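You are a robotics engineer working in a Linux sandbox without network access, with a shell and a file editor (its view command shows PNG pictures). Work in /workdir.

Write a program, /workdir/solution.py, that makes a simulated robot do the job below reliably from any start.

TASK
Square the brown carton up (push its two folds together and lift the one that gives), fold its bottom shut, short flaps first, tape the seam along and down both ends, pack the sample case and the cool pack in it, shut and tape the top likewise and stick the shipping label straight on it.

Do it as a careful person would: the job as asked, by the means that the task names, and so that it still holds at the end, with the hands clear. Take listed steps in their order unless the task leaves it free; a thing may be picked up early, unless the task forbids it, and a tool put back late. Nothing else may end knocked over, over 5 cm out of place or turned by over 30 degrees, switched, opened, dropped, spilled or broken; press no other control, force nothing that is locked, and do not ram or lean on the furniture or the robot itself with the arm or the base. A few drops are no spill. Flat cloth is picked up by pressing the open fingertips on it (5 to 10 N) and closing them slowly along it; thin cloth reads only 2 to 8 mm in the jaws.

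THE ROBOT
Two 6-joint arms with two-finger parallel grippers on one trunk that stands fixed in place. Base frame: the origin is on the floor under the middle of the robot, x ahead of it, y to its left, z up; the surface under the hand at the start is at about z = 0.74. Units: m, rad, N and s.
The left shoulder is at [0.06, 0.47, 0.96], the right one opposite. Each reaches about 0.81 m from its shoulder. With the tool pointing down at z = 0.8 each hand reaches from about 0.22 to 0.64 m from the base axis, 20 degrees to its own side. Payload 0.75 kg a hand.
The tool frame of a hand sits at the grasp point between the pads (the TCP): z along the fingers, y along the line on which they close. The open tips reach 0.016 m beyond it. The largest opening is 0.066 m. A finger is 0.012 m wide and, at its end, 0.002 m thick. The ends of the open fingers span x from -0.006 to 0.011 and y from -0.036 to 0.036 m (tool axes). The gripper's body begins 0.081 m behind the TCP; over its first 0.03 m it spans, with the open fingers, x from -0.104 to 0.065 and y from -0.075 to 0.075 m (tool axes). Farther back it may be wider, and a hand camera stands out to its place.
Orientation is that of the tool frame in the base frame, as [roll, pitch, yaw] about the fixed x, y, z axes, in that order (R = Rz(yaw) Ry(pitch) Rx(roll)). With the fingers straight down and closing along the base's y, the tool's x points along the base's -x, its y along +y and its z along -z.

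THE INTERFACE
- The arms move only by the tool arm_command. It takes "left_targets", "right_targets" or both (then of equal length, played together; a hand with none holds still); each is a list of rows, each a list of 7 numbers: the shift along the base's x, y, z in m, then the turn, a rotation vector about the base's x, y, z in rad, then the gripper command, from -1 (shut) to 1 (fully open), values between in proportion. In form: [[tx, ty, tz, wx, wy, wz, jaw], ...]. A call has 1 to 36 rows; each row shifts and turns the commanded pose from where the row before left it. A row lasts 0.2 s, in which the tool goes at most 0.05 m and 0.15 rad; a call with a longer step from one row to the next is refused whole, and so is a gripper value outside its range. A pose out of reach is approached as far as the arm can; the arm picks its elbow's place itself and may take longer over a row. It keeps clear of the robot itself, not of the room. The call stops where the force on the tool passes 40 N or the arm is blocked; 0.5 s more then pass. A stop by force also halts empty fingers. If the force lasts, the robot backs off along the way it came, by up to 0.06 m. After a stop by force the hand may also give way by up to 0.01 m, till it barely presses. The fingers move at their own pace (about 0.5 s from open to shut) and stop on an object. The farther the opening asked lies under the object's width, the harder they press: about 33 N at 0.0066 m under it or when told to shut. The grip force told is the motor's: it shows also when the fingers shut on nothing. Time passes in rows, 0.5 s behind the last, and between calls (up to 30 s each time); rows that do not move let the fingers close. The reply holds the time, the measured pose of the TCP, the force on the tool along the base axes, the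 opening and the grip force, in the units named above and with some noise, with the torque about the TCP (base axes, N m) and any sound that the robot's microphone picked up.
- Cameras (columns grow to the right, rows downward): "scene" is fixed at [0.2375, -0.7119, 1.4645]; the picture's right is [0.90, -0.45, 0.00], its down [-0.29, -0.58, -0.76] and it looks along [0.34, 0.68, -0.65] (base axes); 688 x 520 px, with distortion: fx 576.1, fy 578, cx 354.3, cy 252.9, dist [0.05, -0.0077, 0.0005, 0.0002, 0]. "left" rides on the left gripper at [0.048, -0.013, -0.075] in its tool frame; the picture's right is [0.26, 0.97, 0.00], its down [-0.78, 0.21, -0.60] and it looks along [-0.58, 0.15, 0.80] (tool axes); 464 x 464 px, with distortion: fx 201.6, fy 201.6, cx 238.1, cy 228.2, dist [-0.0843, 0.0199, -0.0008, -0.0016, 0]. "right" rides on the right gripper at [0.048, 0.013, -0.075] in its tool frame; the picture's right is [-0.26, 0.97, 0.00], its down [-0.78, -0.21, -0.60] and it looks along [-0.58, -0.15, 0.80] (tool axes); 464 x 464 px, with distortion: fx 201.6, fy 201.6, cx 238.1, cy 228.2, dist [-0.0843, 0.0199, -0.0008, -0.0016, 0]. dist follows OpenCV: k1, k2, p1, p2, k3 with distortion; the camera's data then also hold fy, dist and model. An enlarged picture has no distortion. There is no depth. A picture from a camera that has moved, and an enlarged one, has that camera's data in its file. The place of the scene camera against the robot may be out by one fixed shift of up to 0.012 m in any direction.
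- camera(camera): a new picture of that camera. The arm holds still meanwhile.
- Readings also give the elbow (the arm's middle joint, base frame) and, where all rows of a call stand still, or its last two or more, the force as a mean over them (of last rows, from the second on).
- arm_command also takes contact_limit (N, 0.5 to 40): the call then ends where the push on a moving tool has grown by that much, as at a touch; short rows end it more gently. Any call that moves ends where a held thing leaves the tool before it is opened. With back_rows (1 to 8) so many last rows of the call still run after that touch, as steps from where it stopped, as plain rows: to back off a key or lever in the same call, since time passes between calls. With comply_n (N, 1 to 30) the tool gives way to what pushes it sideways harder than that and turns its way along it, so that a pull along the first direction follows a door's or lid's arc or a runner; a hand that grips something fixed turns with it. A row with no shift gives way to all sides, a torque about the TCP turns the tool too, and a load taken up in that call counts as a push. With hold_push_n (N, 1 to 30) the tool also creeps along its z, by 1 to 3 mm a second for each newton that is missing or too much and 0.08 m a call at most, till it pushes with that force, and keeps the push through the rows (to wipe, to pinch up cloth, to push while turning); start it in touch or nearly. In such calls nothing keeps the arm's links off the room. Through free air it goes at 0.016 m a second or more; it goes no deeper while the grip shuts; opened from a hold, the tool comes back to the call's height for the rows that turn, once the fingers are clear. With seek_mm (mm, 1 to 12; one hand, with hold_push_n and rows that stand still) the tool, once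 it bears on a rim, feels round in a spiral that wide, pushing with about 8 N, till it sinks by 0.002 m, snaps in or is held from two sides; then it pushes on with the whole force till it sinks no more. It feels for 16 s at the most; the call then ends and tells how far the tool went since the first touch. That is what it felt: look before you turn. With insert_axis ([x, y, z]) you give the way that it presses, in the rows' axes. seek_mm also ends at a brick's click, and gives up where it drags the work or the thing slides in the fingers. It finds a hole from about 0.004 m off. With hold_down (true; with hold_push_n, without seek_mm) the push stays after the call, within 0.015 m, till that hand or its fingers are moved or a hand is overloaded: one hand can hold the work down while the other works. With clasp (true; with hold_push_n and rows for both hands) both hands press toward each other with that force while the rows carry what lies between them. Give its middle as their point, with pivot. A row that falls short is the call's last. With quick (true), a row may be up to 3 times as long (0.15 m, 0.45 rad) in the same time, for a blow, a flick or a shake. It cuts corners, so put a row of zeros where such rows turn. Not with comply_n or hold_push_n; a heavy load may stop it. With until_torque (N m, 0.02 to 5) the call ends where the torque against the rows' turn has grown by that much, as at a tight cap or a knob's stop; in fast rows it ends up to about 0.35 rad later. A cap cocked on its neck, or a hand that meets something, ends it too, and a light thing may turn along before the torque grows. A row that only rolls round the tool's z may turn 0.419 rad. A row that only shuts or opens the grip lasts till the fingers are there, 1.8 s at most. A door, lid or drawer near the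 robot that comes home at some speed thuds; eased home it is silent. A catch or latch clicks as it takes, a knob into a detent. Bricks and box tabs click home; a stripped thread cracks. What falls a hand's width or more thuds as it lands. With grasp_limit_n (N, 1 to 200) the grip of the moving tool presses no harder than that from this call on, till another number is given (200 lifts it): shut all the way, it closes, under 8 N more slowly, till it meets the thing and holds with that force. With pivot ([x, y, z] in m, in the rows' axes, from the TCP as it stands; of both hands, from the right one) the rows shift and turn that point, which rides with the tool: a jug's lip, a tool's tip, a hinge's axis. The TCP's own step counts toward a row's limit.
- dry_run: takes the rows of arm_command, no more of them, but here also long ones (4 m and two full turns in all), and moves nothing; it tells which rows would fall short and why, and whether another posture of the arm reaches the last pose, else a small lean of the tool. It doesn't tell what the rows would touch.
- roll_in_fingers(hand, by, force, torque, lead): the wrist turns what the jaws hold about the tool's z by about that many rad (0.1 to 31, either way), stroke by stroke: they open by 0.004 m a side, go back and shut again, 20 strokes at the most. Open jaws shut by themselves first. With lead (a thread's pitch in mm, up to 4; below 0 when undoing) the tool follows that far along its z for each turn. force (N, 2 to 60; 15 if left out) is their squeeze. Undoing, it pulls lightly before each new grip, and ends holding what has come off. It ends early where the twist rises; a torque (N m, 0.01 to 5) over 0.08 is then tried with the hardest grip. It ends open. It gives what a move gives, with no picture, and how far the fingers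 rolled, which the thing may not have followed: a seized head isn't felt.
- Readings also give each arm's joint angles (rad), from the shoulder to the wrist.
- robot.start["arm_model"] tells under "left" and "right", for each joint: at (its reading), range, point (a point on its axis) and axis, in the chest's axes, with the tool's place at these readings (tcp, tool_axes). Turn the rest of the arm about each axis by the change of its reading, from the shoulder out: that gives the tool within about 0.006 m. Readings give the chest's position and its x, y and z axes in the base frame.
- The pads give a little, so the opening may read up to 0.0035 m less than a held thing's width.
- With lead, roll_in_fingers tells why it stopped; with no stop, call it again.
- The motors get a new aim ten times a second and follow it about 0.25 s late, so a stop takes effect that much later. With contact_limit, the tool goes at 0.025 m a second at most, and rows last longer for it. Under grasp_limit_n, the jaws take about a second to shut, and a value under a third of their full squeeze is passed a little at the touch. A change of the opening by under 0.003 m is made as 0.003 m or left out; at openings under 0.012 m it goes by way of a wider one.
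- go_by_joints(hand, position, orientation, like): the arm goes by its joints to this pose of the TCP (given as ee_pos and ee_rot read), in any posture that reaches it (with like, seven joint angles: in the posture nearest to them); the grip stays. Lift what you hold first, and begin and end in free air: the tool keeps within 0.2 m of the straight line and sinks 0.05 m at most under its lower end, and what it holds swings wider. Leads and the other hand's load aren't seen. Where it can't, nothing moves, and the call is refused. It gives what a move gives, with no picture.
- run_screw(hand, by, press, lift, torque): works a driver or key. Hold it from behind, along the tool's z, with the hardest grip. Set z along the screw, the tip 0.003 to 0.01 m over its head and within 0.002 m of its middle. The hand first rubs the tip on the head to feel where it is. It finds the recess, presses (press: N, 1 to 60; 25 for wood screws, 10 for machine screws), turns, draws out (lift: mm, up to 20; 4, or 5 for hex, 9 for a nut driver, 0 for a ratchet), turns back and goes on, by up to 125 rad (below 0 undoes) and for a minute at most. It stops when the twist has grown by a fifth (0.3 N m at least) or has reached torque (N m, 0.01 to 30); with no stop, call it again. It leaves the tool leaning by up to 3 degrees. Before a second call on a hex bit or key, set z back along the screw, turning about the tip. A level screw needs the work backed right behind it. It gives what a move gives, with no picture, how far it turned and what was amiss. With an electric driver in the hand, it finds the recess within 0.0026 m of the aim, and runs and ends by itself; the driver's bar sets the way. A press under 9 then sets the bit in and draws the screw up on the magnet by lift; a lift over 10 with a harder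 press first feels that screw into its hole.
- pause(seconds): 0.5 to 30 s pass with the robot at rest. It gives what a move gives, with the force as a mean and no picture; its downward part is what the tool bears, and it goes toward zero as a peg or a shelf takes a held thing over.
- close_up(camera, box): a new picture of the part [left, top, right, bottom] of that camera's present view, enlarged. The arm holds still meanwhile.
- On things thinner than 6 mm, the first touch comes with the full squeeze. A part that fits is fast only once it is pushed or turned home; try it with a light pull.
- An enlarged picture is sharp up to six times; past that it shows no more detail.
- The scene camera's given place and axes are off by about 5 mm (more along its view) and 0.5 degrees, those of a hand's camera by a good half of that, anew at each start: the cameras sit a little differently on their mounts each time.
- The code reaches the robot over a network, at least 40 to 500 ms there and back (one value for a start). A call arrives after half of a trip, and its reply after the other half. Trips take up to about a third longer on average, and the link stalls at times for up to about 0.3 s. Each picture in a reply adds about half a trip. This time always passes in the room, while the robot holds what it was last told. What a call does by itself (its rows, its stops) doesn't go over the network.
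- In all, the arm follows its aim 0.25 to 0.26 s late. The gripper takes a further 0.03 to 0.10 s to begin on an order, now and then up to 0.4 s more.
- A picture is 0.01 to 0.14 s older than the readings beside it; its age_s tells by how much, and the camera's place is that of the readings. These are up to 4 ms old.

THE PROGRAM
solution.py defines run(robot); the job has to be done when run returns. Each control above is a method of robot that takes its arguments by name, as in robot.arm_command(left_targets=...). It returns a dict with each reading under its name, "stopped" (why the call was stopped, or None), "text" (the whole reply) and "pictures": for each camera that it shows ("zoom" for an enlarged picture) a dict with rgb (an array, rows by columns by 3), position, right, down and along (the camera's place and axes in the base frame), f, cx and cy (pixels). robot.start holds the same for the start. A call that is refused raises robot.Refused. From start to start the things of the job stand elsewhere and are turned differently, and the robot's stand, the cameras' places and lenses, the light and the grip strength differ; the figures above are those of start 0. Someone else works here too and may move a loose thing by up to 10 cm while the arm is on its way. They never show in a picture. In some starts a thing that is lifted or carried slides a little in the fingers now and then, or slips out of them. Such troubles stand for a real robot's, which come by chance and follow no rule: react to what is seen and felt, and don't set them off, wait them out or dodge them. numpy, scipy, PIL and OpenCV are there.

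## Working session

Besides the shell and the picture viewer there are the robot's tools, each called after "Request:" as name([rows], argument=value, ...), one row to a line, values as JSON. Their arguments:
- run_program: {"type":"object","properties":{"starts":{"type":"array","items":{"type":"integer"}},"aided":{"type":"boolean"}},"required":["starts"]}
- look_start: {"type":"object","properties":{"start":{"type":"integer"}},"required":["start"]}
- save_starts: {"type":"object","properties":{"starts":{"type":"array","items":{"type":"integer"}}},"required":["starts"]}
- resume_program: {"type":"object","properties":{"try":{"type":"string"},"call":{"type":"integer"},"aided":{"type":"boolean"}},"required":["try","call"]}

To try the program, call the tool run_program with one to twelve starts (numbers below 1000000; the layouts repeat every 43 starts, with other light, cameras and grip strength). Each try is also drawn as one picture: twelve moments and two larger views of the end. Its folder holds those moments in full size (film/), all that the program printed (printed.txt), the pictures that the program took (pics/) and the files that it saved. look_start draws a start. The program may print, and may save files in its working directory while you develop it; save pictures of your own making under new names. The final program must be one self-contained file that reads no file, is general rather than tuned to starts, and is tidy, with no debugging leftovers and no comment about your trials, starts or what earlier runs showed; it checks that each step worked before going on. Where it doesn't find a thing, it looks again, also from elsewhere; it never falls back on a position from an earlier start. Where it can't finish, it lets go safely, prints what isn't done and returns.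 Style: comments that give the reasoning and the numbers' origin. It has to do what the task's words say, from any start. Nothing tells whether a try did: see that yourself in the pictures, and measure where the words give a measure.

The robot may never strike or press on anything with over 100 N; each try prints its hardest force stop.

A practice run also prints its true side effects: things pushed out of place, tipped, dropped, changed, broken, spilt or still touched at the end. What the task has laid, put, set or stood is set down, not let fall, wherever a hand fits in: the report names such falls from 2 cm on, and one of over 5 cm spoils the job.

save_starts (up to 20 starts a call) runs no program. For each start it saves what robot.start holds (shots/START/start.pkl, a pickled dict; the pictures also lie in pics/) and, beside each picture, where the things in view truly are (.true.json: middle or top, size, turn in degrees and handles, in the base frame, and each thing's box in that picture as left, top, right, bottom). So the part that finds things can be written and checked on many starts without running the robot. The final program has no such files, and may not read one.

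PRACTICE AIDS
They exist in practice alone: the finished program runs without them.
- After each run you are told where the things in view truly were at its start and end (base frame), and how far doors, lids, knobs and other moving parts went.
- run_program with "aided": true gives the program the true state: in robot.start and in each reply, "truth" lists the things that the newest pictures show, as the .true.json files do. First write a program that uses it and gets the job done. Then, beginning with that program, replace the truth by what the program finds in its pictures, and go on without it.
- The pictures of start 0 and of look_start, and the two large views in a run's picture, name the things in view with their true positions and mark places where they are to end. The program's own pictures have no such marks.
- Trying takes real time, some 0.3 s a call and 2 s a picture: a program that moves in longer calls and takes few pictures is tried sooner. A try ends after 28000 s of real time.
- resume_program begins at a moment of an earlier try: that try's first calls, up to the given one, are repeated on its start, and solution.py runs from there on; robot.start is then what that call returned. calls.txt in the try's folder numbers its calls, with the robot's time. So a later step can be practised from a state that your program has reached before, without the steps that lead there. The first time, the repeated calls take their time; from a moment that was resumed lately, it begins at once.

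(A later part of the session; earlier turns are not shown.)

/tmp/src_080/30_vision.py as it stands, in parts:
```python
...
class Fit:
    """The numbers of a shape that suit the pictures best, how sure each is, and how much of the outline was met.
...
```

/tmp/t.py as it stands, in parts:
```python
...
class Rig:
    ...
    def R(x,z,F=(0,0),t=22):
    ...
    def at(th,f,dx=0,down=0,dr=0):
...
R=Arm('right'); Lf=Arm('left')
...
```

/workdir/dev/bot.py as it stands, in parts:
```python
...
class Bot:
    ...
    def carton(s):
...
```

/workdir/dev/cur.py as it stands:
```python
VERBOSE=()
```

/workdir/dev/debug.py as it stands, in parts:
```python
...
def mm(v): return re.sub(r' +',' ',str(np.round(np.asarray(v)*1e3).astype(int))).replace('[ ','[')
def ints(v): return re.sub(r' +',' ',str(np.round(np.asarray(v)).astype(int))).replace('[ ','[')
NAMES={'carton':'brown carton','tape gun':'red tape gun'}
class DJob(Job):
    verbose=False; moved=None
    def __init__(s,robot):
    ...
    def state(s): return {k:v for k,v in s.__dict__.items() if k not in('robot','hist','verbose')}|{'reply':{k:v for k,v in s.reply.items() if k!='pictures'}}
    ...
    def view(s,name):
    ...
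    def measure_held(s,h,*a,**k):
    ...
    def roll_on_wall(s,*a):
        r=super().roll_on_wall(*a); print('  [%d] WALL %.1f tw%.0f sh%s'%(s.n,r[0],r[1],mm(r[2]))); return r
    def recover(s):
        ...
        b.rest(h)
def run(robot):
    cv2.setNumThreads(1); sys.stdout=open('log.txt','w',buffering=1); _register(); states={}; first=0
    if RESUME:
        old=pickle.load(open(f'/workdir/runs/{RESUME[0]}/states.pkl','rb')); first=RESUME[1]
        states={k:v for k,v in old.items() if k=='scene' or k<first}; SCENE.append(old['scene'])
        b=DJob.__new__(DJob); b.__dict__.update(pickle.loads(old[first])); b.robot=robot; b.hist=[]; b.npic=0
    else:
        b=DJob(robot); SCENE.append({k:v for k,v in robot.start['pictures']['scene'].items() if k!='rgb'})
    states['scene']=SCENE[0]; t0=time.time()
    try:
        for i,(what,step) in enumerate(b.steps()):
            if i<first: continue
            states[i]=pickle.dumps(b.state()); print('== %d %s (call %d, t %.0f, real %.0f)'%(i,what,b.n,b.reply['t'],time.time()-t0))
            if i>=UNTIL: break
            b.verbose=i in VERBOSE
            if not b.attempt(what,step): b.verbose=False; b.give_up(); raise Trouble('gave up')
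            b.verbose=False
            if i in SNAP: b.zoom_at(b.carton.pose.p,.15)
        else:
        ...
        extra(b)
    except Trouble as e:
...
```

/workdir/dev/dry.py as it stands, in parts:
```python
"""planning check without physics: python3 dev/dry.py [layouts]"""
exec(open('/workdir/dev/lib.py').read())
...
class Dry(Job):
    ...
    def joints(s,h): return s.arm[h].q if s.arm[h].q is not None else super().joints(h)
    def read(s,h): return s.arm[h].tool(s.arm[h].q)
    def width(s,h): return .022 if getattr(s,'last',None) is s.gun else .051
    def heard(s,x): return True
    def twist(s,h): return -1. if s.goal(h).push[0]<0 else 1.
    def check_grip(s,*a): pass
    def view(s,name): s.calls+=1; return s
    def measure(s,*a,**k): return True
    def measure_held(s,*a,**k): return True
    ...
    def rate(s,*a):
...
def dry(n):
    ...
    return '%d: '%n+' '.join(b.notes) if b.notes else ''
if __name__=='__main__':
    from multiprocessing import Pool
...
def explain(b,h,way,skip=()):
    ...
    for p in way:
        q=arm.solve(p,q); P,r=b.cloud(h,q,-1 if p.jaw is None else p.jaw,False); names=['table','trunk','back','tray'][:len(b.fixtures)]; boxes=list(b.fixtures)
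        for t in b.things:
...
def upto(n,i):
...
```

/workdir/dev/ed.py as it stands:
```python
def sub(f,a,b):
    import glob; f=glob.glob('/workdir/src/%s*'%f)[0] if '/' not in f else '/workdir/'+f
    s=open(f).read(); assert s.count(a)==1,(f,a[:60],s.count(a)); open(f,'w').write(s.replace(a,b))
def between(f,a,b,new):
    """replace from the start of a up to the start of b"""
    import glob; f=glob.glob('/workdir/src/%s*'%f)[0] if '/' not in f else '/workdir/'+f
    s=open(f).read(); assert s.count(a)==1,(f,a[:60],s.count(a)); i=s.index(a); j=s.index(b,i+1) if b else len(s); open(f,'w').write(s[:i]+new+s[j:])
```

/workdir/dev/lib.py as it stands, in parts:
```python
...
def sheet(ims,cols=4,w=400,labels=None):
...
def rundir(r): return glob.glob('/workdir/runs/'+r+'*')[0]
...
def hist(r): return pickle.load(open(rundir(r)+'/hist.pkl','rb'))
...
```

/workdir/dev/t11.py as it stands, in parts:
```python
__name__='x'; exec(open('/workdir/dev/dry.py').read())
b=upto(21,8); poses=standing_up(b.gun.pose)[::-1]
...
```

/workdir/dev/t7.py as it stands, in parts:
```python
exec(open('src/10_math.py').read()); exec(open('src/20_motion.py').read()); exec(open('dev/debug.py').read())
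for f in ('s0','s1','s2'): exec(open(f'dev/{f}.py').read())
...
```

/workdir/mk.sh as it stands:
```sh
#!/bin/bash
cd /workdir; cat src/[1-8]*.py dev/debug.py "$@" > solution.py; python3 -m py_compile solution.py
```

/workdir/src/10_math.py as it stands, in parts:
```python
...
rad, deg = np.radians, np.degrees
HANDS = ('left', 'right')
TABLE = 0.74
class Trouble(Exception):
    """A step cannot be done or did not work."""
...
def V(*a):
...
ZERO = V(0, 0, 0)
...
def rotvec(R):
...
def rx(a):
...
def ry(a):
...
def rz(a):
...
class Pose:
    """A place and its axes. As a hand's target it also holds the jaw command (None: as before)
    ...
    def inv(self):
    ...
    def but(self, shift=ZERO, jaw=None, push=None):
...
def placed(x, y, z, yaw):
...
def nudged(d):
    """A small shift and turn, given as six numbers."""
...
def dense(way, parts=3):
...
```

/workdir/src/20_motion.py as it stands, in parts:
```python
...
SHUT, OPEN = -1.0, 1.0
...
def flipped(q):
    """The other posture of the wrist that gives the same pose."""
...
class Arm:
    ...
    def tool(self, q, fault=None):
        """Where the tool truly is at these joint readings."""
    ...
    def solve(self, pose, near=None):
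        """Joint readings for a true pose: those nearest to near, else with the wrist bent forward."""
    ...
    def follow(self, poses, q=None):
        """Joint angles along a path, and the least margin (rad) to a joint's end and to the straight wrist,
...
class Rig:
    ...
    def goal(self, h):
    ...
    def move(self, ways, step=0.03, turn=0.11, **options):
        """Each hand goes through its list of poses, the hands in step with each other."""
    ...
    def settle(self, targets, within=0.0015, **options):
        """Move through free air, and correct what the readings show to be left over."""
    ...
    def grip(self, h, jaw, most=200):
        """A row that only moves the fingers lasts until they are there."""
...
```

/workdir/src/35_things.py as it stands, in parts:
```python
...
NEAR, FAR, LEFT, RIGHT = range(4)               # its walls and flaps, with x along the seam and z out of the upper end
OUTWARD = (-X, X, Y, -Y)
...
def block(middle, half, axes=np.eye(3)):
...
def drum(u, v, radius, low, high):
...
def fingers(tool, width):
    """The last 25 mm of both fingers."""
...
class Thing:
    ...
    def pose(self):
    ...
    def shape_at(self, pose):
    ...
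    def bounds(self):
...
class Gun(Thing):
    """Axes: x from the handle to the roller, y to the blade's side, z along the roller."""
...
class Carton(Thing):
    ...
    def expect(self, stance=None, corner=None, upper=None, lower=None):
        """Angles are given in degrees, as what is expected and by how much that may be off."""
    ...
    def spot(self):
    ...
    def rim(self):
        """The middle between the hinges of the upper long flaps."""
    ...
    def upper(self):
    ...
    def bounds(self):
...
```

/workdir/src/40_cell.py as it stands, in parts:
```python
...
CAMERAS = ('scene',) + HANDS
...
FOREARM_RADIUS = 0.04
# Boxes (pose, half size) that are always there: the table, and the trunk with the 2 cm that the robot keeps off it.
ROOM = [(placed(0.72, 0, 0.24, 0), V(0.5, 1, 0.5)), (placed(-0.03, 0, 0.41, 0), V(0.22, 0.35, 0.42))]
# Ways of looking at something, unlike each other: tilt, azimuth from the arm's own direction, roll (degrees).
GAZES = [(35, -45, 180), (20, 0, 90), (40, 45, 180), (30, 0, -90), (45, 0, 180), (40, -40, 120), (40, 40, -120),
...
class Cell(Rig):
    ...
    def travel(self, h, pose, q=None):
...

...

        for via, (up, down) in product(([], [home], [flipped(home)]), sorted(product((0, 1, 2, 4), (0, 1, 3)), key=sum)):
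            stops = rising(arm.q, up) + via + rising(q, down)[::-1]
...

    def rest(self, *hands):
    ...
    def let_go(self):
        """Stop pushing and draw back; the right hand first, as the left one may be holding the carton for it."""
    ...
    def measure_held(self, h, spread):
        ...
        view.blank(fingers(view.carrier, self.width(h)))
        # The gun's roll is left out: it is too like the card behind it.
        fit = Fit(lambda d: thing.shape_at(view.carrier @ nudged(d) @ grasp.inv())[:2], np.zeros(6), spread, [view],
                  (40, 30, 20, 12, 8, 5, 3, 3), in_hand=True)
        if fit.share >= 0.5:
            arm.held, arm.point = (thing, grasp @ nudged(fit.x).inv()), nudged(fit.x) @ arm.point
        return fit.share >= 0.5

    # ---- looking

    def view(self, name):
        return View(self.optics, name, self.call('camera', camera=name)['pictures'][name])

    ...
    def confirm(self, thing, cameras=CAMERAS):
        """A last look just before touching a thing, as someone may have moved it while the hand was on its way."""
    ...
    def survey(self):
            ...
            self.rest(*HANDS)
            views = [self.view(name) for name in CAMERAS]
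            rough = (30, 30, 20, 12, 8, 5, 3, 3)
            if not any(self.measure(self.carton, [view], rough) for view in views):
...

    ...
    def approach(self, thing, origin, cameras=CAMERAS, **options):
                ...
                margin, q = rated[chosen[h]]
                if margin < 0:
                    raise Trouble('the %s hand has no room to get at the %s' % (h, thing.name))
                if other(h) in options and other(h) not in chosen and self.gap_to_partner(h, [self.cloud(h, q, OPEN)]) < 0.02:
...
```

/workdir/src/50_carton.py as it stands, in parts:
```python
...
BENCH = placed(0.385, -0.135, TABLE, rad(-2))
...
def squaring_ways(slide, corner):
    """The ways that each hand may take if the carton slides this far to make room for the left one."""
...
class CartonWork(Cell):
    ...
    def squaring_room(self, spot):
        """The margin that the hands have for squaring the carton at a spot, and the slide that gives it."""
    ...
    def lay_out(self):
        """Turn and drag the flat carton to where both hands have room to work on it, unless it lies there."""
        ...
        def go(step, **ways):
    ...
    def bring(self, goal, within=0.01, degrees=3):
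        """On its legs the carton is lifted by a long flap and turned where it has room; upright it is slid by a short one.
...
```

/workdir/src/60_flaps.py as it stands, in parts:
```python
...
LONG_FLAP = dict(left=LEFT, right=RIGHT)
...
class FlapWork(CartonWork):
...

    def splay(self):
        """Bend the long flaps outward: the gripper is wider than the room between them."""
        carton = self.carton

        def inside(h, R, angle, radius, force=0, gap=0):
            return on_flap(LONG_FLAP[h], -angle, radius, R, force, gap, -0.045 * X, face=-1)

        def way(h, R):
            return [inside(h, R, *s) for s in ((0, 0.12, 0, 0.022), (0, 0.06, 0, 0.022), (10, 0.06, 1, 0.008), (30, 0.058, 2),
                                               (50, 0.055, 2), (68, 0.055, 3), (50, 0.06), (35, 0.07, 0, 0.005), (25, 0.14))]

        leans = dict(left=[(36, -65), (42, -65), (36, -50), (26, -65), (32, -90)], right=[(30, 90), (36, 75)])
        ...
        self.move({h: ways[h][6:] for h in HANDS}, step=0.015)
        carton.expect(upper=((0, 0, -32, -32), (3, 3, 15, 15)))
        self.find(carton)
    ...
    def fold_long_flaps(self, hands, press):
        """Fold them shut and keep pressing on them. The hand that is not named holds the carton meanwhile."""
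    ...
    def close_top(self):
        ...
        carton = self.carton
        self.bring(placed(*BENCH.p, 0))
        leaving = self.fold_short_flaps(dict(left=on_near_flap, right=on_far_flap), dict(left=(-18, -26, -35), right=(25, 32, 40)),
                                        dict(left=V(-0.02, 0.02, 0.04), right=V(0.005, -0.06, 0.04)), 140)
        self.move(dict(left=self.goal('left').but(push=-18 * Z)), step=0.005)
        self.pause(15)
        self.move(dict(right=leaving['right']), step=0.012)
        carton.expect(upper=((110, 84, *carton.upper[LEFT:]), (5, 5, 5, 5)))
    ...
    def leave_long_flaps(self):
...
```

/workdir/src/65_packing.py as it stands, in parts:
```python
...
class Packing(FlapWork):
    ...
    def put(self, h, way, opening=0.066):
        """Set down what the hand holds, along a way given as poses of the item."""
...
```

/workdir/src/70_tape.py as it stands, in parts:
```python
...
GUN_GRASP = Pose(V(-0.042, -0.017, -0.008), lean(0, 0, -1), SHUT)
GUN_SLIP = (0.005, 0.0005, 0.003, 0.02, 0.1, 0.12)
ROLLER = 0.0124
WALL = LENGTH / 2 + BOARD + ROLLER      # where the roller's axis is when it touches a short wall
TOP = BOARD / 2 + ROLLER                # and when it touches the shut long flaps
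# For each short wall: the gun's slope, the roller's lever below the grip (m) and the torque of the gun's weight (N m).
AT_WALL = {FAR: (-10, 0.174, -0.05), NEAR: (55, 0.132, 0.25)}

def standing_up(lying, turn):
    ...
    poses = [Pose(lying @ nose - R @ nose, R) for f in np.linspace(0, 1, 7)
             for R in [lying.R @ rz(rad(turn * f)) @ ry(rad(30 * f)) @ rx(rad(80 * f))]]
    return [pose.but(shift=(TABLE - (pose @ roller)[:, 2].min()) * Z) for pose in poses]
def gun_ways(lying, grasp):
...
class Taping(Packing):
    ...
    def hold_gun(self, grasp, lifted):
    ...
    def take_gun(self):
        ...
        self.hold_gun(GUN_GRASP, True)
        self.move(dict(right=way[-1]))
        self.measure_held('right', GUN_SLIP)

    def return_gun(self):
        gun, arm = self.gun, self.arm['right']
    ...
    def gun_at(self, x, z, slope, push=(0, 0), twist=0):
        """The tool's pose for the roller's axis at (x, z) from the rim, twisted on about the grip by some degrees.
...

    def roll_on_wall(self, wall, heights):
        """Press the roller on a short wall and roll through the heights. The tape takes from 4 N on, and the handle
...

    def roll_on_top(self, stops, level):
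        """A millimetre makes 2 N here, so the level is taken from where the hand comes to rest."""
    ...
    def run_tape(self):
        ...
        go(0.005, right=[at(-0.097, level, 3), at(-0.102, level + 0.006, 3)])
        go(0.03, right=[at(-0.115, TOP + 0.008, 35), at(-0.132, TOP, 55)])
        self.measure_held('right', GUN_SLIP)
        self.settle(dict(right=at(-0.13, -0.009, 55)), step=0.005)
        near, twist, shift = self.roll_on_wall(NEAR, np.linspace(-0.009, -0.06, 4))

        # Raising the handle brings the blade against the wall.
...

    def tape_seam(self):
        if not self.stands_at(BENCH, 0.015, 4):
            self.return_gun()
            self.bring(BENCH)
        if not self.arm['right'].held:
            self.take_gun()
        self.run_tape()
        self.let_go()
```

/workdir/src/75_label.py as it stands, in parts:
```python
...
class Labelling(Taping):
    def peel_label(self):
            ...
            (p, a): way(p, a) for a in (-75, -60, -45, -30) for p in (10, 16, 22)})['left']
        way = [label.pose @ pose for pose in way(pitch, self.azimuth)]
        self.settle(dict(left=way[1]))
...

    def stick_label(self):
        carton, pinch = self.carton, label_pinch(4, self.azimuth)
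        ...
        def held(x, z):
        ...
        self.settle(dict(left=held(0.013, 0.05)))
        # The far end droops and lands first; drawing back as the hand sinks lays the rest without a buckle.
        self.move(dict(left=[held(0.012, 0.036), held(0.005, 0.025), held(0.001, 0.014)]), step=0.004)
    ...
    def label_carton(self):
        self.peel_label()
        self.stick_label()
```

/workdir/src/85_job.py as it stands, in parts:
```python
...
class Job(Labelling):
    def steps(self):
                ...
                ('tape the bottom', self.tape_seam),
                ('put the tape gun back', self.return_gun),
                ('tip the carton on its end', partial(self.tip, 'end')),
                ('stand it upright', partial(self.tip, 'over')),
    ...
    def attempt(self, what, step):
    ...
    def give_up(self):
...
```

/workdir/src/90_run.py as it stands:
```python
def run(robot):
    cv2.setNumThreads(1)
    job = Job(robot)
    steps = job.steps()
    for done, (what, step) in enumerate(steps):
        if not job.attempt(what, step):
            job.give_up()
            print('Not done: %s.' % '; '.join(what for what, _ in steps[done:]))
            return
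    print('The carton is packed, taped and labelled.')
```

```bash
cd /workdir && python3 - <<'E'
exec(open('/workdir/dev/ed.py').read())
between('40',"# Boxes (pose, half size) that are always there","# Ways of looking",'''# Boxes (pose, half size) that are always there: the table, the trunk and the arms' feet on it. The robot's own parts
# include the 2 cm that it keeps off them, as dry_run shows.
ROOM = [(placed(0.72, 0, 0.24, 0), V(0.5, 1, 0.5)), (placed(-0.02, 0, 0.41, 0), V(0.222, 0.7, 0.415))] + [
    (placed(0.06, y, 0.83, 0), V(*half)) for y in (-0.47, 0.47) for half in ((0.135, 0.1, 0.025), (0.108, 0.085, 0.09))]
''')
sub('dev/dry.py',"    def read(s,h): return s.arm[h].tool(s.arm[h].q)\n","""    def read(s,h):
        T=s.arm[h].tool(s.arm[h].q); f=sys._getframe(2)
        if h=='right' and f.f_code.co_name=='meet_fold' and f.f_locals.get('x',1)<-.004: return T.but(shift=s.carton.spot.R@X*.006)
        return T
""")
sub('dev/dry.py',"names=['table','trunk','back','tray'][:len(b.fixtures)]","names=['table','trunk','foot','foot','foot','foot','back','tray'][:len(b.fixtures)]")
E
time OMP_NUM_THREADS=1 python3 dev/dry.py 2>&1 | cut -c1-220
```

```text
0: drag[ 4. 40.]0 <square t> arms-1 <tape the> (5) <pack the> (8) arms-2 <tape the>
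1: drag[ 4. 40.]0 <square t> arms-1 <tape the> (5) <pack the> (8) arms-2 <tape the>
2: drag[-37.   0.]0 <square t> arms-1 <tape the> (5) <pack the> (8) TQ70 arms-2 <tape the>
3: drag[0. 0.]-8 drag[-26. -20.]0 <square t> arms-1 <tape the> (5) <pack the> (8) arms-2 <tape the>
4: drag[0. 0.]10 drag[-106.    0.]0 <square t> arms-1 <tape the> (5) <pack the> (8) arms-2 <tape the> (7) <stick th>
5: arms-1 <tape the> (5) <pack the> (8) arms-2 <tape the>
6: drag[0. 0.]-15 drag[ 1. 40.]0 <square t> arms-1 <tape the> (5) <pack the> (8) arms-2 <tape the>
7: drag[0. 0.]10 drag[ -2. -20.]0 <square t> arms-1 <tape the> (5) <pack the> (8) arms-2 <tape the>
8: drag[0. 0.]19 drag[-88. -20.]0 <square t> arms-1 <tape the> (5) <pack the> (8) arms-2 <tape the>
9: drag[0. 0.]-20 <square t> arms-1 <tape the> (5) <pack the> (8) arms-2 <tape the>
10: drag[-40. -20.]0 <square t> arms-1 <tape the> (5) <pack the> (8) TQ70 arms-2 <tape the>
11: drag[ 20. -20.]0 <square t> arms-1 <tape the> (3) <put the > (5) <pack the> (8) arms-2 <tape the> (3) <put the >
12: drag[-99. -40.]0 <square t> arms-1 <tape the> (5) <pack the> (8) arms-2 <tape the>
13: drag[0. 0.]35 drag[-50.  40.]0 <square t> arms-1 <tape the> (5) <pack the> (8) arms-2 <tape the>
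14: 5/11 <square t> 3/16 <turn it > arms-1 <tape the> (5) <pack the> (4) <pack the> (8) arms-2 <tape the>
15: drag[-67. -40.]0 <square t> arms-1 <tape the> 5/23 <stand it> 5 (5) <pack the> (8) arms-2 <tape the>
16: drag[0. 0.]-7 drag[-24.   0.]0 <square t> arms-1 <tape the> (5) <pack the> (8) arms-2 <tape the>
17: drag[ 8. 60.]0 drag[0. 0.]19 drag[-40. -40.]0 <square t> arms-1 <tape the> (5) <pack the> (8) arms-2 <tape the>
18: drag[0. 0.]-15 drag[-57.   0.]0 <square t> arms-1 <tape the> (5) <pack the> (8) arms-2 <tape the>
19: drag[ 17. -20.]0 <square t> 19/7 <turn it > arms-1 <tape the> (5) <pack the> (8) arms-2 <tape the>
20: drag[0. 0.]-35 3/25 <square t> arms-1 <tape the> (5) <pack the> (8) arms-2 <tape the>
21: drag[  2. -20.]0 4/4 <square t> 6/6 <turn it > arms-1 <tape the> 3/23 <stand it> (5) <pack the> 1 <pack the> (8) arms-2 <tape the>
22: 9/4 <square t> arms-1 <tape the> (5) <pack the> (8) arms-2 <tape the>
23: drag[-37. -40.]0 <square t> arms-1 <tape the> (5) <pack the> (8) arms-2 <tape the>
24: drag[-17. -40.]0 18/7 <square t> arms-1 <tape the> (5) <pack the> (8) arms-2 <tape the>
25: drag[ 3. 40.]0 <square t> arms-1 <tape the> (5) <pack the> (8) arms-2 <tape the>
26: drag[-30. -40.]0 <square t> arms-1 <tape the> (5) <pack the> (8) arms-2 <tape the>
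27: drag[-17.  20.]0 <square t> arms-1 <tape the> (5) <pack the> (8) arms-2 <tape the>
28: drag[-27.   0.]0 <square t> arms-1 <tape the> (5) <pack the> (8) arms-2 <tape the>
29: drag[0. 0.]15 drag[-56. -20.]0 <square t> arms-1 <tape the> 5/23 <stand it> (5) <pack the> (8) arms-2 <tape the>
30: drag[0. 0.]-33 1 <square t> arms-1 <tape the> (5) <pack the> (8) arms-2 <tape the>
31: arms-1 <tape the> (5) <pack the> (8) arms-2 <tape the>
32: drag[0. 0.]-32 drag[ -5. -40.]0 <square t> arms-1 <tape the> (5) <pack the> (8) arms-2 <tape the>
33: drag[0. 0.]-19 <square t> arms-1 <tape the> (5) <pack the> (8) arms-2 <tape the>
34: !-0.02 0.04 TROUBLE square the carton up: the left hand has no room to get at the carton
35: drag[  0. -60.]0 <square t> arms-1 <tape the> (5) <pack the> (8) arms-2 <tape the>
36: drag[-25.   0.]0 <square t> arms-1 <tape the> (5) <pack the> (8) arms-2 <tape the>
37: arms-1 <tape the> (5) <pack the> (8) arms-2 <tape the>
38: drag[0. 0.]-42 drag[  5. -40.]0 <square t> arms-1 <tape the> (5) <pack the> (8) arms-2 <tape the>
39: drag[-17. -40.]0 18/7 <square t> arms-1 <tape the> (5) <pack the> (8) arms-2 <tape the>
40: drag[-17. -40.]0 18/7 <square t> arms-1 <tape the> (5) <pack the> (8) arms-2 <tape the>
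41: drag[-17. -40.]0 18/7 <square t> arms-1 <tape the> (5) <pack the> (8) arms-2 <tape the>
42: drag[-17. -40.]0 18/7 <square t> arms-1 <tape the> (5) <pack the> (8) arms-2 <tape the>
real	4m15.278s
user	8m22.908s
sys	0m0.693s
```

```bash
cd /workdir && cat > /tmp/a.py <<'E'
exec(open('/workdir/dev/dry.py').read().replace("__name__=='__main__'","False"))
ims=[]
for n in (14,20,21,22,30,34):
    b=upto(n,1); c=b.carton
    im=np.full((330,330,3),255,np.uint8)
    def px(p): return np.column_stack([(0.45-p[:,1])*300,(0.95-p[:,0])*330]).astype(np.int32)
    def draw(col):
        for K,h in b.fixtures[1:]+[x for t in b.things for x in t.bounds()]:
            P=K@block(ZERO,h); cv2.polylines(im,[cv2.convexHull(px(P[P[:,2]<.9] if h[0]==.1 and h[1]==.35 else P))],True,col)
    draw((0,0,0)); x0=c.x[:3].copy()
    b.lay_out(); draw((255,0,0)); ims.append(im)
    m,sl=b.squaring_room(c.spot); print(n,x0[:2],int(deg(x0[2])),'->',c.x[:2],int(deg(c.x[2])),'%.2f'%m,sl)
    for h,ways in squaring_ways(sl,2).items():
        w=max(ways.values(),key=lambda w:b.rate(h,[c.spot@p for p in w],[c])[0])
        if b.rate(h,[c.spot@p for p in w],[c])[0]<.06 and n in(30,34,21): explain(b,h,[c.spot@p for p in w],[c])
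sheet(ims,3,330)
E
OMP_NUM_THREADS=1 python3 /tmp/a.py
```

```text
14 [ 0.38 -0.05] -53 -> [ 0.38 -0.05] -53 0.05 0.04
20 [ 0.35 -0.1 ] -59 -> [ 0.35 -0.1 ] -95 0.03 0.08
21 [ 0.37 -0.19] -82 -> [ 0.37 -0.21] -82 0.04 0.08
rate 0.04
[ 0.35 -0.08  0.84] [ 1.04  0.88  0.93  0.15  1.01 -0.45] [('sample case', 85, 16), ('tray', 113, 27)]
[ 0.35 -0.08  0.76] [ 1.04  1.03  0.95  0.17  0.84 -0.48] [('sample case', 4, 16), ('tray', 35, 27)]
[ 0.36 -0.16  0.77] [ 1.04  1.1   0.99  0.96  0.37 -1.18] [('carton', 17, 23), ('table', 18, 6)]
[ 0.36 -0.14  0.8 ] [ 1.03  0.98  1.1   0.86  0.39 -1.1 ] [('sample case', 36, 17), ('tray', 46, 16)]
[ 0.36 -0.11  0.87] [ 1.01  0.74  1.28  0.68  0.48 -0.93] [('sample case', 75, 16), ('trunk', 113, 0)]
rate 0.04
[ 0.4  -0.44  0.86] [-0.14  0.24  2.04  0.44  1.02 -0.54] [('tape gun', 67, 23), ('tape gun', 112, 23)]
[ 0.4  -0.44  0.77] [-0.14  0.46  2.08  0.53  0.79 -0.69] [('tape gun', 4, 20), ('table', 37, 22)]
[ 0.4  -0.39  0.86] [ 0.02  0.2   2.07  0.47  0.98 -0.41] [('tape gun', 96, 23), ('carton', 120, 22)]
[ 0.39 -0.35  0.92] [ 0.12  0.09  2.02  0.44  1.09 -0.24] [('tape gun', 159, 23), ('foot', 171, 6)]
[ 0.38 -0.26  0.88] [ 0.39  0.2   2.03  0.49  0.88 -0.06] [('carton', 131, 22), ('table', 144, 22)]
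22 [ 0.34 -0.11] -85 -> [ 0.34 -0.11] -85 0.04 0.08
30 [ 0.42 -0.07] -62 -> [ 0.42 -0.07] -95 0.18 0.08
34 [ 0.46 -0.14] -82 -> [ 0.46 -0.14] -82 -0.02 0.08
rate -0.02
[ 0.44 -0.01  0.84] [ 0.84  0.87  0.96  0.22  1.03 -0.68] [('sample case', 78, 27), ('shipping label', 105, 10)]
[ 0.44 -0.01  0.76] [ 0.84  1.01  0.99  0.25  0.87 -0.73] [('sample case', -2, 6), ('tray', 24, 27)]
[ 0.45 -0.09  0.77] [ 0.83  1.09  1.01  1.07  0.51 -1.43] [('carton', 17, 23), ('table', 18, 6)]
[ 0.45 -0.08  0.8 ] [ 0.82  0.97  1.11  0.99  0.54 -1.35] [('sample case', 28, 17), ('tray', 40, 16)]
[ 0.45 -0.04  0.87] [ 0.79  0.74  1.27  0.82  0.62 -1.2 ] [('sample case', 73, 6), ('shipping label', 103, 16)]
rate 0.04
[ 0.49 -0.38  0.86] [ 0.05  0.47  1.66  0.43  1.09 -0.31] [('tape gun', 67, 23), ('back', 86, 3)]
[ 0.49 -0.38  0.77] [ 0.05  0.65  1.7   0.5   0.9  -0.42] [('tape gun', 3, 23), ('table', 37, 22)]
[ 0.48 -0.32  0.86] [ 0.17  0.45  1.66  0.44  1.06 -0.2 ] [('tape gun', 90, 23), ('back', 96, 3)]
[ 0.48 -0.29  0.92] [ 0.25  0.38  1.58  0.42  1.17 -0.05] [('back', 123, 3), ('tape gun', 152, 23)]
[ 0.47 -0.19  0.88] [0.46 0.5  1.53 0.43 1.03 0.11] [('back', 117, 3), ('carton', 131, 22)]
```

View /workdir/pics/s.png

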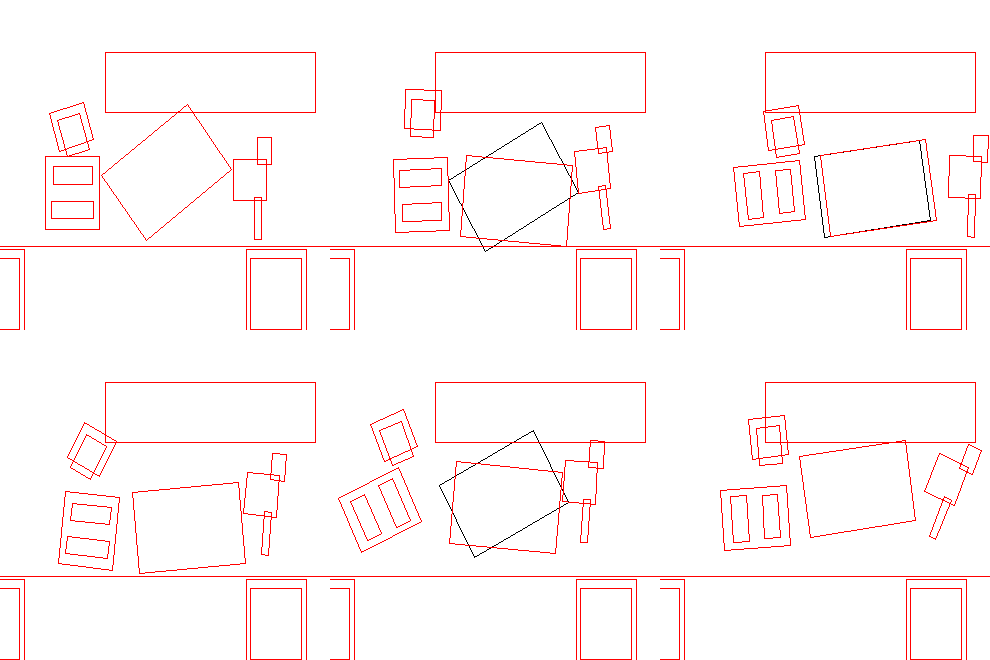

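```bash
cd /workdir && cat > /tmp/a.py <<'E'
exec(open('/workdir/dev/dry.py').read().replace("__name__=='__main__'","False"))
b=upto(24,1); arm=b.arm['right']; c=b.carton; c.put(BENCH); b.hold_gun(GUN_GRASP,True)
for st in ('legs','upright'):
    c.expect(st,corner=(90,1),upper=(90,1)); at=b.gun_at
    way=[at(0.145, -0.04, -10).but(shift=-0.1 * Y), at(0.14, -0.05, -10), at(WALL, -0.05, -10, twist=20), at(WALL, 0, -10, twist=20), at(0.1, TOP, -3), at(-0.1, TOP, 3), at(-0.13, TOP, 55), at(-0.125, -0.06, 55, twist=-20), at(-WALL, -0.06, 28)]
    q=arm.solve(way[0])
    for q0 in (q,flipped(q)):
        qs,m=arm.follow(dense(way),q0); print(st,'%.2f'%m,qs[0],qs.min(0),qs.max(0))
def standing_up(lying, turn,P=40,Q=60):
    nose, roller = Gun.roller - 0.029 * Z, drum(*Gun.roller[:2], 0.012, -0.029, 0.026)
    poses = [Pose(lying @ nose - R @ nose, R) for f in np.linspace(0, 1, 7)
             for R in [lying.R @ rz(rad(turn * f)) @ ry(rad(P * f)) @ rx(rad(Q * f))]]
    return [pose.but(shift=(TABLE - (pose @ roller)[:, 2].min()) * Z) for pose in poses]
o=[]
for n in range(39):
    b=upto(n,1); arm=b.arm['right']; r=[]
    for turn,way in gun_ways(b.gun.pose,GUN_GRASP).items():
        q=arm.solve(way[0]); r.append([arm.follow(dense(way[::2]+way[-1:]),q0) for q0 in (q,flipped(q))])
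    k=int(np.argmax([min(x[0][1],.2) for x in r]))
    o.append('%d:%s%d t%d %.2f/%.2f'%(n,(b.gun.x[:2]*100).astype(int),deg(b.gun.x[2]),-15*k,r[k][0][1],max(x[1][1] for x in r)))
print(' | '.join(o)); print(r[k][0][0][-1])
E
OMP_NUM_THREADS=1 python3 /tmp/a.py
```

```text
legs 0.29 [0.07 0.73 1.16 1.6  1.47 1.42] [ 0.07 -0.4   1.09  1.6   0.78 -1.16] [1.21 0.79 2.78 2.76 1.47 1.84]
legs -1.25 [ 0.07  0.73  1.16 -1.54 -1.47 -1.72] [ 0.07 -0.4   1.09 -1.54 -1.47 -4.3 ] [ 1.21  0.79  2.78 -0.38 -0.78 -1.3 ]
upright 0.25 [0.07 0.84 1.21 1.62 1.48 1.26] [ 0.07 -0.08  1.13  1.62  1.14 -1.31] [1.21 0.9  2.79 2.8  1.58 1.66]
upright -1.40 [ 0.07  0.84  1.21 -1.52 -1.48 -1.88] [ 0.07 -0.08  1.13 -1.52 -1.58 -4.45] [ 1.21  0.9   2.79 -0.35 -1.14 -1.48]
0:[ 40 -42]0 t-15 0.36/-0.21 | 1:[ 47 -50]4 t-30 0.47/-0.33 | 2:[ 50 -45]0 t-15 0.32/-0.10 | 3:[ 44 -49]16 t-30 0.34/-0.28 | 4:[ 53 -47]-16 t-15 0.44/-0.09 | 5:[ 41 -35]0 t0 0.31/-0.17 | 6:[ 49 -51]-24 t0 0.27/-0.09 | 7:[ 45 -45]0 t-15 0.35/-0.29 | 8:[ 49 -42]21 t-30 0.35/-0.42 | 9:[ 42 -31]-1 t0 0.38/-0.14 | 10:[ 49 -45]0 t-15 0.33/-0.11 | 11:[ 47 -35]-13 t0 0.45/-0.09 | 12:[ 50 -47]0 t-15 0.25/-0.44 | 13:[ 43 -53]-22 t0 0.23/-0.16 | 14:[ 37 -39]0 t0 0.26/-0.26 | 15:[ 45 -50]0 t-15 0.26/-0.30 | 16:[ 46 -50]1 t-15 0.24/-0.32 | 17:[ 49 -50]-14 t-15 0.44/-0.09 | 18:[ 44 -51]0 t-15 0.24/-0.27 | 19:[ 37 -33]0 t0 0.35/-0.25 | 20:[ 40 -43]7 t-15 0.32/-0.19 | 21:[ 38 -57]-2 t-30 0.37/-0.21 | 22:[ 42 -42]-5 t0 0.22/-0.19 | 23:[ 50 -40]0 t-15 0.42/-0.09 | 24:[ 40 -40]0 t0 0.23/-0.21 | 25:[ 40 -45]0 t-15 0.36/-0.22 | 26:[ 44 -49]0 t-15 0.27/-0.25 | 27:[ 40 -40]0 t0 0.23/-0.21 | 28:[ 45 -45]0 t-15 0.36/-0.14 | 29:[ 44 -55]10 t-30 0.29/-0.30 | 30:[ 46 -39]-4 t0 0.25/-0.10 | 31:[ 49 -46]-20 t0 0.33/-0.09 | 32:[ 43 -44]0 t-15 0.37/-0.19 | 33:[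 38 -48]0 t-15 0.32/-0.13 | 34:[ 46 -50]-23 t0 0.30/-0.09 | 35:[ 40 -41]9 t-15 0.34/-0.20 | 36:[ 45 -51]3 t-30 0.46/-0.30 | 37:[ 42 -50]0 t-15 0.27/-0.21 | 38:[ 38 -47]0 t-15 0.32/-0.14
[-0.51  0.37  1.7   0.91  1.85  0.05]
```

```bash
cd /workdir && python3 - <<'E'
exec(open('/workdir/dev/ed.py').read())
# margins
sub('40',"                if margin < 0:\n                    raise Trouble('the %s hand has no room","                if margin < -0.04:      # the boxes and the joints' ends are set with that much to spare\n                    raise Trouble('the %s hand has no room")
sub('40',"""        for via, (up, down) in product(([], [home], [flipped(home)]), sorted(""","""        # By way of home a long thing would swing round and pivot in the fingers.
        vias = [[]] if arm.held and arm.held[0] is self.gun else [[], [home], [flipped(home)]]
        for via, (up, down) in product(vias, sorted(""")
between('40',"        # The gun's roll is left out: it is too like","    # ---- looking","""        # The gun's roll is left out: it is too like the card behind it.
        for pitch in (0, 2, -2, 4, -4):
            fit = Fit(lambda d: thing.shape_at(view.carrier @ nudged(d) @ grasp.inv())[:2], V(0, 0, 0, 0, pitch * spread[4], 0),
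                      spread, [view], (40, 30, 20, 12, 8, 5, 3, 3), in_hand=True)
            if fit.share >= 0.5:
                arm.held, arm.point = (thing, grasp @ nudged(fit.x).inv()), nudged(fit.x) @ arm.point
                return True
        return False

""")
sub('70',"GUN_SLIP = (0.005, 0.0005, 0.003, 0.02, 0.1, 0.12)\n","""# How far it may slip in the fingers (tool axes): anyhow, and at work, where it keeps to its plane.
GUN_SLIP = (0.005, 0.0005, 0.003, 0.02, 0.1, 0.12)
GUN_CREEP = (0.005, 0.0005, 0.001, 0.01, 0.006, 0.12)
""")
sub('70',"""    A turn about the nose keeps the wrist off its limit.\"\"\"""","""    It keeps leaning to its plate, to land on that if it slips. A turn about the nose keeps the wrist off its limit.\"\"\"""")
sub('70',"ry(rad(30 * f)) @ rx(rad(80 * f))","ry(rad(40 * f)) @ rx(rad(62 * f))")
sub('70',"""        self.move(dict(right=way[-1]))
        self.measure_held('right', GUN_SLIP)

""","""        self.move(dict(right=way[-2].but(shift=0.04 * Z)))
        self.check_gun(GUN_SLIP)

    def check_gun(self, spread):
        if not self.measure_held('right', spread) or abs(rotvec(GUN_GRASP.R.T @ self.arm['right'].held[1].R)[1]) > rad(12):
            raise Trouble('the tape gun has slipped out of its plane')

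""")
between('70',"    def roll_on_wall(self","    def roll_on_top(","""    def find_wall(self, wall, z):
        \"\"\"Bring the roller up to a short wall until the wrist's torque shows 1 N, and reckon from there.\"\"\"
        (slope, lever), end = AT_WALL[wall], OUTWARD[wall][0]
        self.settle(dict(right=self.gun_at(end * (WALL + 0.014), z, slope)), step=0.008)
        idle = self.twist('right')
        for gap in np.arange(0.011, -0.018, -0.003):
            pose = self.gun_at(end * (WALL + gap), z, slope)
            self.move(dict(right=pose))
            if end * (idle - self.twist('right')) > lever:
                self.bias = self.bias + X * (end * (gap + 0.002) + (self.read('right').p - pose.p)[0])
                return idle
        raise Trouble('the roller does not meet the carton')

    def roll_on_wall(self, wall, heights):
        \"\"\"Press the roller on a short wall and roll through the heights. The tape takes from 4 N on, and the handle
        gives in the fingers by up to 25 degrees, so the hand twists on until the wrist's torque shows 5 N. The soft arm
        is kept in its place meanwhile, and with it the roller. Tells the least force, and the last twist and shift.\"\"\"
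        (slope, lever), end = AT_WALL[wall], OUTWARD[wall][0]
        idle, twist, shift, forces = self.find_wall(wall, heights[0]), 0, ZERO, []
        for z in heights:
            for push in [5] * 2 if forces else [2, 4] + [5] * 10:
                pose = self.gun_at(end * WALL, z, slope, (-end * push, 0), end * twist)
                self.move(dict(right=pose.but(shift=shift)), step=0.005, turn=0.06)
                shift = np.clip(shift + 0.7 * (pose.p - self.read('right').p), -0.012, 0.012)
                force = end * (idle - self.twist('right')) / lever
                if force > 4.9 or twist >= 28:
                    break
                if force < 1.5 and twist > 7:
                    raise Trouble('the roller has come off the wall')
                twist += 1.5 if push < 5 or forces else 3
            forces.append(force)
        return min(forces), end * twist, shift

""")
sub('70',"""# For each short wall: the gun's slope, the roller's lever below the grip (m) and the torque of the gun's weight (N m).
AT_WALL = {FAR: (-10, 0.174, -0.05), NEAR: (55, 0.132, 0.25)}""","""# For each short wall: the gun's slope, and the roller's lever below the grip.
AT_WALL = {FAR: (-10, 0.174), NEAR: (55, 0.132)}""")
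E
grep -n "idle\|T0\.\|T-0" runs/082_start1010/log.txt | sed -n 1,22p | cut -c1-100
```

```text
75:  [287] mv est[166 -512 -158] s59 true[167 -505 -159] s59 T0.01 w22 
76:  [288] mv est[166 -513 -59] s59 true[166 -506 -61] s58 T0.31 w22 
77:  [289] held 0.89/71 d[-5 0 10] [1 0 0] est[171 -507 -62] s59 true[166 -506 -61] s58 T0.31 w22
84:  [299] mv est[145 -1 -56] s-10 true[147 -2 -53] s-10 T0.01 w22 
85:  [300] mv est[142 -2 -61] s-10 true[142 -4 -57] s-11 T0.00 w22 
86:  [301] mv est[142 0 -59] s-10 true[142 0 -56] s-11 T0.01 w22 
87:  [302] held 0.95/91 d[0 -1 0] [0 0 0] est[140 -1 -59] s-11 true[142 0 -56] s-11 T0.01 w22
88:  [303] mv est[132 -3 -53] s-10 true[132 -2 -49] s-10 T0.04 w22 
89:  [304] mv est[129 2 -53] s-10 true[131 2 -50] s-10 T0.02 w22 
90:  [305] mv est[127 1 -61] s-11 true[130 3 -58] s-11 T0.04 w22 
91:  [306] mv est[118 3 -60] s-11 true[121 2 -56] s-11 T-0.25 w22 
92:  [307] mv est[114 0 -57] s-12 true[121 2 -56] s-10 T-0.64 w22 
93:  [308] mv est[109 -1 -53] s-13 true[122 3 -55] s-10 T-0.70 w22 
94:  [309] mv est[103 -2 -48] s-16 true[122 2 -53] s-10 T-0.74 w23 
95:  [310] mv est[95 -2 -42] s-19 true[122 1 -50] s-11 T-0.78 w23 rip
96:  [311] mv est[92 -3 -38] s-20 true[120 1 -50] s-11 T-0.85 w24 
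97:  [312] mv est[88 -3 -28] s-21 true[121 -1 -42] s-11 T-0.86 w24 
98:  [313] mv est[88 -3 -9] s-21 true[121 -1 -23] s-11 T-0.83 w24 rip
99:  [314] mv est[87 -1 7] s-22 true[122 1 -8] s-11 T-0.81 w24 rip
101:  [315] mv est[121 0 17] s-6 true[127 3 14] s-4 T0.14 w22 
102:  [316] held 0.92/97 d[-4 -1 1] [0 1 -2] est[125 3 11] s-4 true[127 3 14] s-4 T0.14 w22
103:  [317] mv est[91 1 19] s-0 true[90 1 23] s-1 T0.06 w22 
```

```bash
cd /workdir && python3 - <<'E'
exec(open('/workdir/dev/ed.py').read())
between('70',"            if end * (idle - self.twist('right')) > lever:","        raise Trouble('the roller does not meet","""            force = end * (idle - self.twist('right')) / lever
            if force > 1:
                # The pads give by 2 mm a newton.
                lag = self.read('right') @ arm.point - pose @ arm.point
                self.bias = self.bias + X * (end * (gap + 0.002 * force) + lag[0])
                return idle
""")
sub('70',"""        (slope, lever), end = AT_WALL[wall], OUTWARD[wall][0]
        self.settle(dict(right=self.gun_at(end * (WALL + 0.014)""","""        (slope, lever), end, arm = AT_WALL[wall], OUTWARD[wall][0], self.arm['right']
        self.settle(dict(right=self.gun_at(end * (WALL + 0.014)""")
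sub('70',"""        self.measure_held('right', GUN_SLIP)
        self.settle(dict(right=at(0.13, -0.052, -10)), step=0.01)
""","""        self.check_gun(GUN_SLIP)
""")
sub('70',"""        self.measure_held('right', GUN_SLIP)
        self.settle(dict(right=at(0.093, TOP + 0.008, 0)))
        level = self.roll_on_top((0.093, 0.093, 0.09, 0.06), TOP)
        self.measure_held('right', GUN_SLIP)
        level = self.roll_on_top((0.04, 0, -0.035), level)
""","""        self.check_gun(GUN_SLIP)
        self.settle(dict(right=at(0.093, TOP + 0.008, 0)))
        level = self.roll_on_top((0.093, 0.093, 0.09, 0.06, 0.03, 0, -0.035), TOP)
""")
sub('70',"""        go(0.03, right=[at(-0.115, TOP + 0.008, 35), at(-0.132, TOP, 55)])
        self.measure_held('right', GUN_SLIP)
        self.settle(dict(right=at(-0.13, -0.009, 55)), step=0.005)
        near, twist, shift = self.roll_on_wall(NEAR, np.linspace(-0.009, -0.06, 4))
""","""        self.bias = self.bias + (level - TOP) * Z
        go(0.03, right=[at(-0.115, TOP + 0.008, 35), at(-0.133, TOP, 55)])
        self.check_gun(GUN_CREEP)
        near, twist, shift = self.roll_on_wall(NEAR, np.linspace(-0.013, -0.06, 4))
""")
between('70',"    def tape_seam(self):",None,"""    def tape_seam(self):
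        if self.arm['right'].held:      # a run that went wrong may have wrenched it in the fingers
            self.return_gun()
        self.bring(BENCH, 0.015, 4)
        self.take_gun()
        self.run_tape()
        self.let_go()


""")
sub('dev/debug.py',"""        r=super().roll_on_wall(*a); print('  [%d] WALL %.1f tw%.0f sh%s'%(s.n,r[0],r[1],mm(r[2]))); return r""",
"""        n=len(s.hist); r=super().roll_on_wall(*a); print('  [%d] WALL %.1f tw%.0f sh%s rips%d b%s'%(s.n,r[0],r[1],mm(r[2]),sum('rip' in l for x in s.hist[n:] for l in x[3]['text'].split('\\n') if 'heard' in l),mm(s.bias)),s.roller()); return r
    def find_wall(s,*a):
        r=super().find_wall(*a); print('  [%d] FOUND idle%.2f'%(s.n,r),s.roller()); return r""")
sub('dev/dry.py',"    def twist(s,h): return -1. if s.goal(h).push[0]<0 else 1.\n","""    def twist(s,h):
        x=(s.carton.rim.inv()@(s.goal(h)@s.arm[h].point))[0]-s.bias[0]
        return 0 if abs(x)>WALL else -np.sign(x)*(1 if s.goal(h).push.any() else .2)
""")
E
cat src/75_label.py | head -5; grep -n "shipping label" runs/082_start1052/log.txt | tail -3; python3 - <<'E'
exec(open('/workdir/dev/lib.py').read())
S=state('082_start1052',17); print(S['T']['shipping label'], S['carton'].x[:3], S['T']['brown carton'])
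F=sorted(glob.glob(rundir('082_start1052')+'/pics/*.png'),key=lambda f:int(f.split('/')[-1].split('_')[0]))[-5:]
sheet([np.array(Image.open(f).convert('RGB')) for f in F],5,300)
E
```

```text
# ---------------------------------------------------------------- the label

def label_pinch(pitch, azimuth):
    """The left fingers above and below the label's near left corner, which overhangs the feeder."""
    return Pose(V(-0.049, 0.038, 0), lean(90 - pitch, azimuth) @ rz(SQUARE), SHUT)
7:  [19] saw shipping label slrlllrrr 0.71/146 [590 141] -2 e[-1 -1 0] -0.1
346:  [788] saw shipping label sl 0.90/122 [590 144] -2 e[-1 2 0] -0.2
{'name': 'shipping label', 'centre': [0.385, -0.124, 0.845], 'size': [0.076, 0.114, 0.0], 'yaw': -94.0, 'tilt': 0, 'foot_top_z': [0.845, 0.846]} [ 0.39 -0.14 -0.06] {'name': 'brown carton', 'centre': [0.384, -0.217, 0.792], 'size': [0.21, 0.101, 0.004], 'yaw': 177.0, 'tilt': 90, 'foot_top_z': [0.742, 0.843]}
```

View /workdir/pics/s.png

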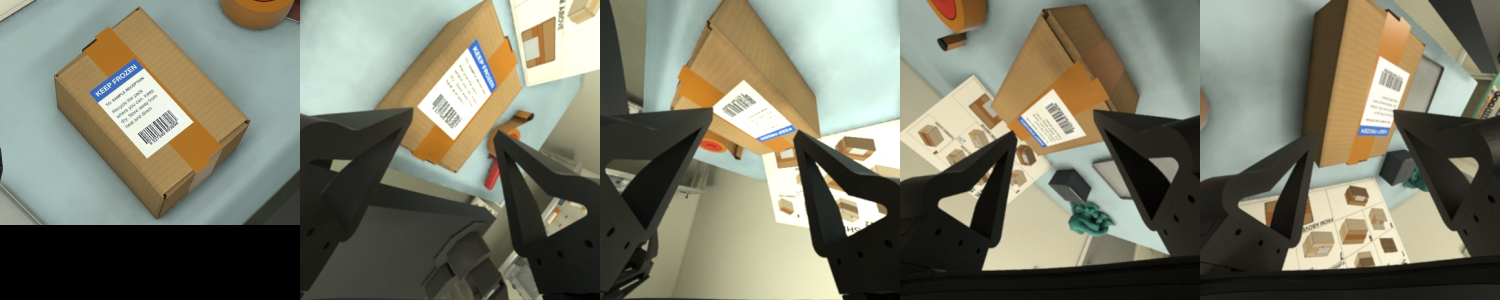

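```bash
cd /workdir && python3 - <<'E'
exec(open('/workdir/dev/ed.py').read())
between('75',"        way = [label.pose @ pose for pose in way(pitch, self.azimuth)]","    def stick_label","""        self.settle(dict(left=label.pose @ way(pitch, self.azimuth)[1]))
        self.confirm(label, ('scene', 'left'))
        way = [label.pose @ pose for pose in way(pitch, self.azimuth)]
        self.settle(dict(left=way[2]), step=0.01)
        self.grip('left', SHUT, 20)
        self.move(dict(left=way[3:]), step=0.006)
        [self.view(name) for name in CAMERAS]

""")
sub('75',"""        # The far end droops and lands first""","""        [self.view(name) for name in CAMERAS]
        # The far end droops and lands first""")
sub('75',"""        self.stick_label()
""","""        self.stick_label()
        self.rest(*HANDS)
        [self.view(name) for name in CAMERAS]
""")
sub('60',"""    def splay(self):
        \"\"\"Bend the long flaps outward: the gripper is wider than the room between them.\"\"\"
        carton = self.carton
""","""    def splay(self):
        \"\"\"Bend the long flaps outward: the gripper is wider than the room between them.\"\"\"
        carton = self.carton
        if carton.upper[LEFT:].max() < -15:
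            return
""")
sub('60',"""            return [inside(h, R, *s) for s in ((0, 0.12, 0, 0.022), (0, 0.06, 0, 0.022), (10, 0.06, 1, 0.008), (30, 0.058, 2),
                                               (50, 0.055, 2),""","""            start = -carton.upper[LONG_FLAP[h]]
            return [inside(h, R, start, 0.06, 0, 0.022).but(shift=0.06 * Z)] + [
                inside(h, R, *s) for s in ((start, 0.06, 0, 0.022), (start / 2 + 10, 0.06, 1, 0.008), (30, 0.058, 2), (50, 0.055, 2),""")
sub('60',""" (68, 0.055, 3), (50, 0.06), (35, 0.07, 0, 0.005), (25, 0.14))]""","""
                                           (68, 0.055, 3), (50, 0.06), (35, 0.07, 0, 0.005), (25, 0.14))]""")
sub('60',"""        carton.expect(upper=((0, 0, -32, -32), (3, 3, 15, 15)))""","""        carton.expect(upper=((*carton.upper[:LEFT], -32, -32), (3, 3, 15, 15)))""")
sub('60',"""        self.bring(placed(*BENCH.p, 0))
        leaving =""","""        self.bring(placed(*BENCH.p, 0))
        if carton.upper[:LEFT].min() > 79:      # an earlier attempt got as far as that
            self.fold_long_flaps(HANDS, 8)
            return self.leave_long_flaps()
        self.splay()
        leaving =""")
sub('85',"""                ('put the tape gun back', self.return_gun),
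                ('tip""","""                ('lay the tape gun aside', self.return_gun),
                ('tip""")
open('/workdir/src/90_run.py','w').write('''def run(robot):
    cv2.setNumThreads(1)
    job, undone = Job(robot), []
    steps = job.steps()
    for k, (what, step) in enumerate(steps):
        if not job.attempt(what, step):
            undone.append(what)
            # The work can go on with the gun out of its place, as long as it is out of the hand.
            if step != job.return_gun or job.arm['right'].held:
                job.give_up()
                undone += [what for what, _ in steps[k + 1:]]
                break
    print('Not done: %s.' % '; '.join(undone) if undone else 'The carton is packed, taped and labelled.')
''')
sub('dev/debug.py',"if not b.attempt(what,step): b.verbose","if not b.attempt(what,step) and (step!=b.return_gun or b.arm['right'].held): b.verbose")
E
echo "VERBOSE=(1,5,13)" > dev/cur.py; ./mk.sh dev/cur.py;  OMP_NUM_THREADS=1 python3 dev/dry.py 2 4 10 11 14 21 34 13 2>&1 | sed 's/arms-[12] <tape the>//g; s/(5) <pack the>//'| cut -c1-220
```

```text
2: drag[-37.   0.]0 <square t> arms0 <tape the>  (8) 
4: drag[0. 0.]10 drag[-106.    0.]0 <square t> arms0 <tape the>  (8)  (7) <stick th>
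10: drag[-40. -20.]0 <square t> arms0 <tape the>  (8) 
11: drag[ 20. -20.]0 <square t> arms0 <tape the>  (8) 
14: 5/11 <square t> 3/16 <turn it > arms0 <tape the>  (4) <pack the> (8) 
21: drag[  2. -20.]0 4/4 <square t> 6/6 <turn it > arms0 <tape the> 3/23 <stand it>  1 <pack the> (8) 
34: -2/3 <square t> 6/6 <turn it > arms0 <tape the>  (8) 
13: drag[0. 0.]35 drag[-50.  40.]0 <square t> arms0 <tape the>  (8) 
```

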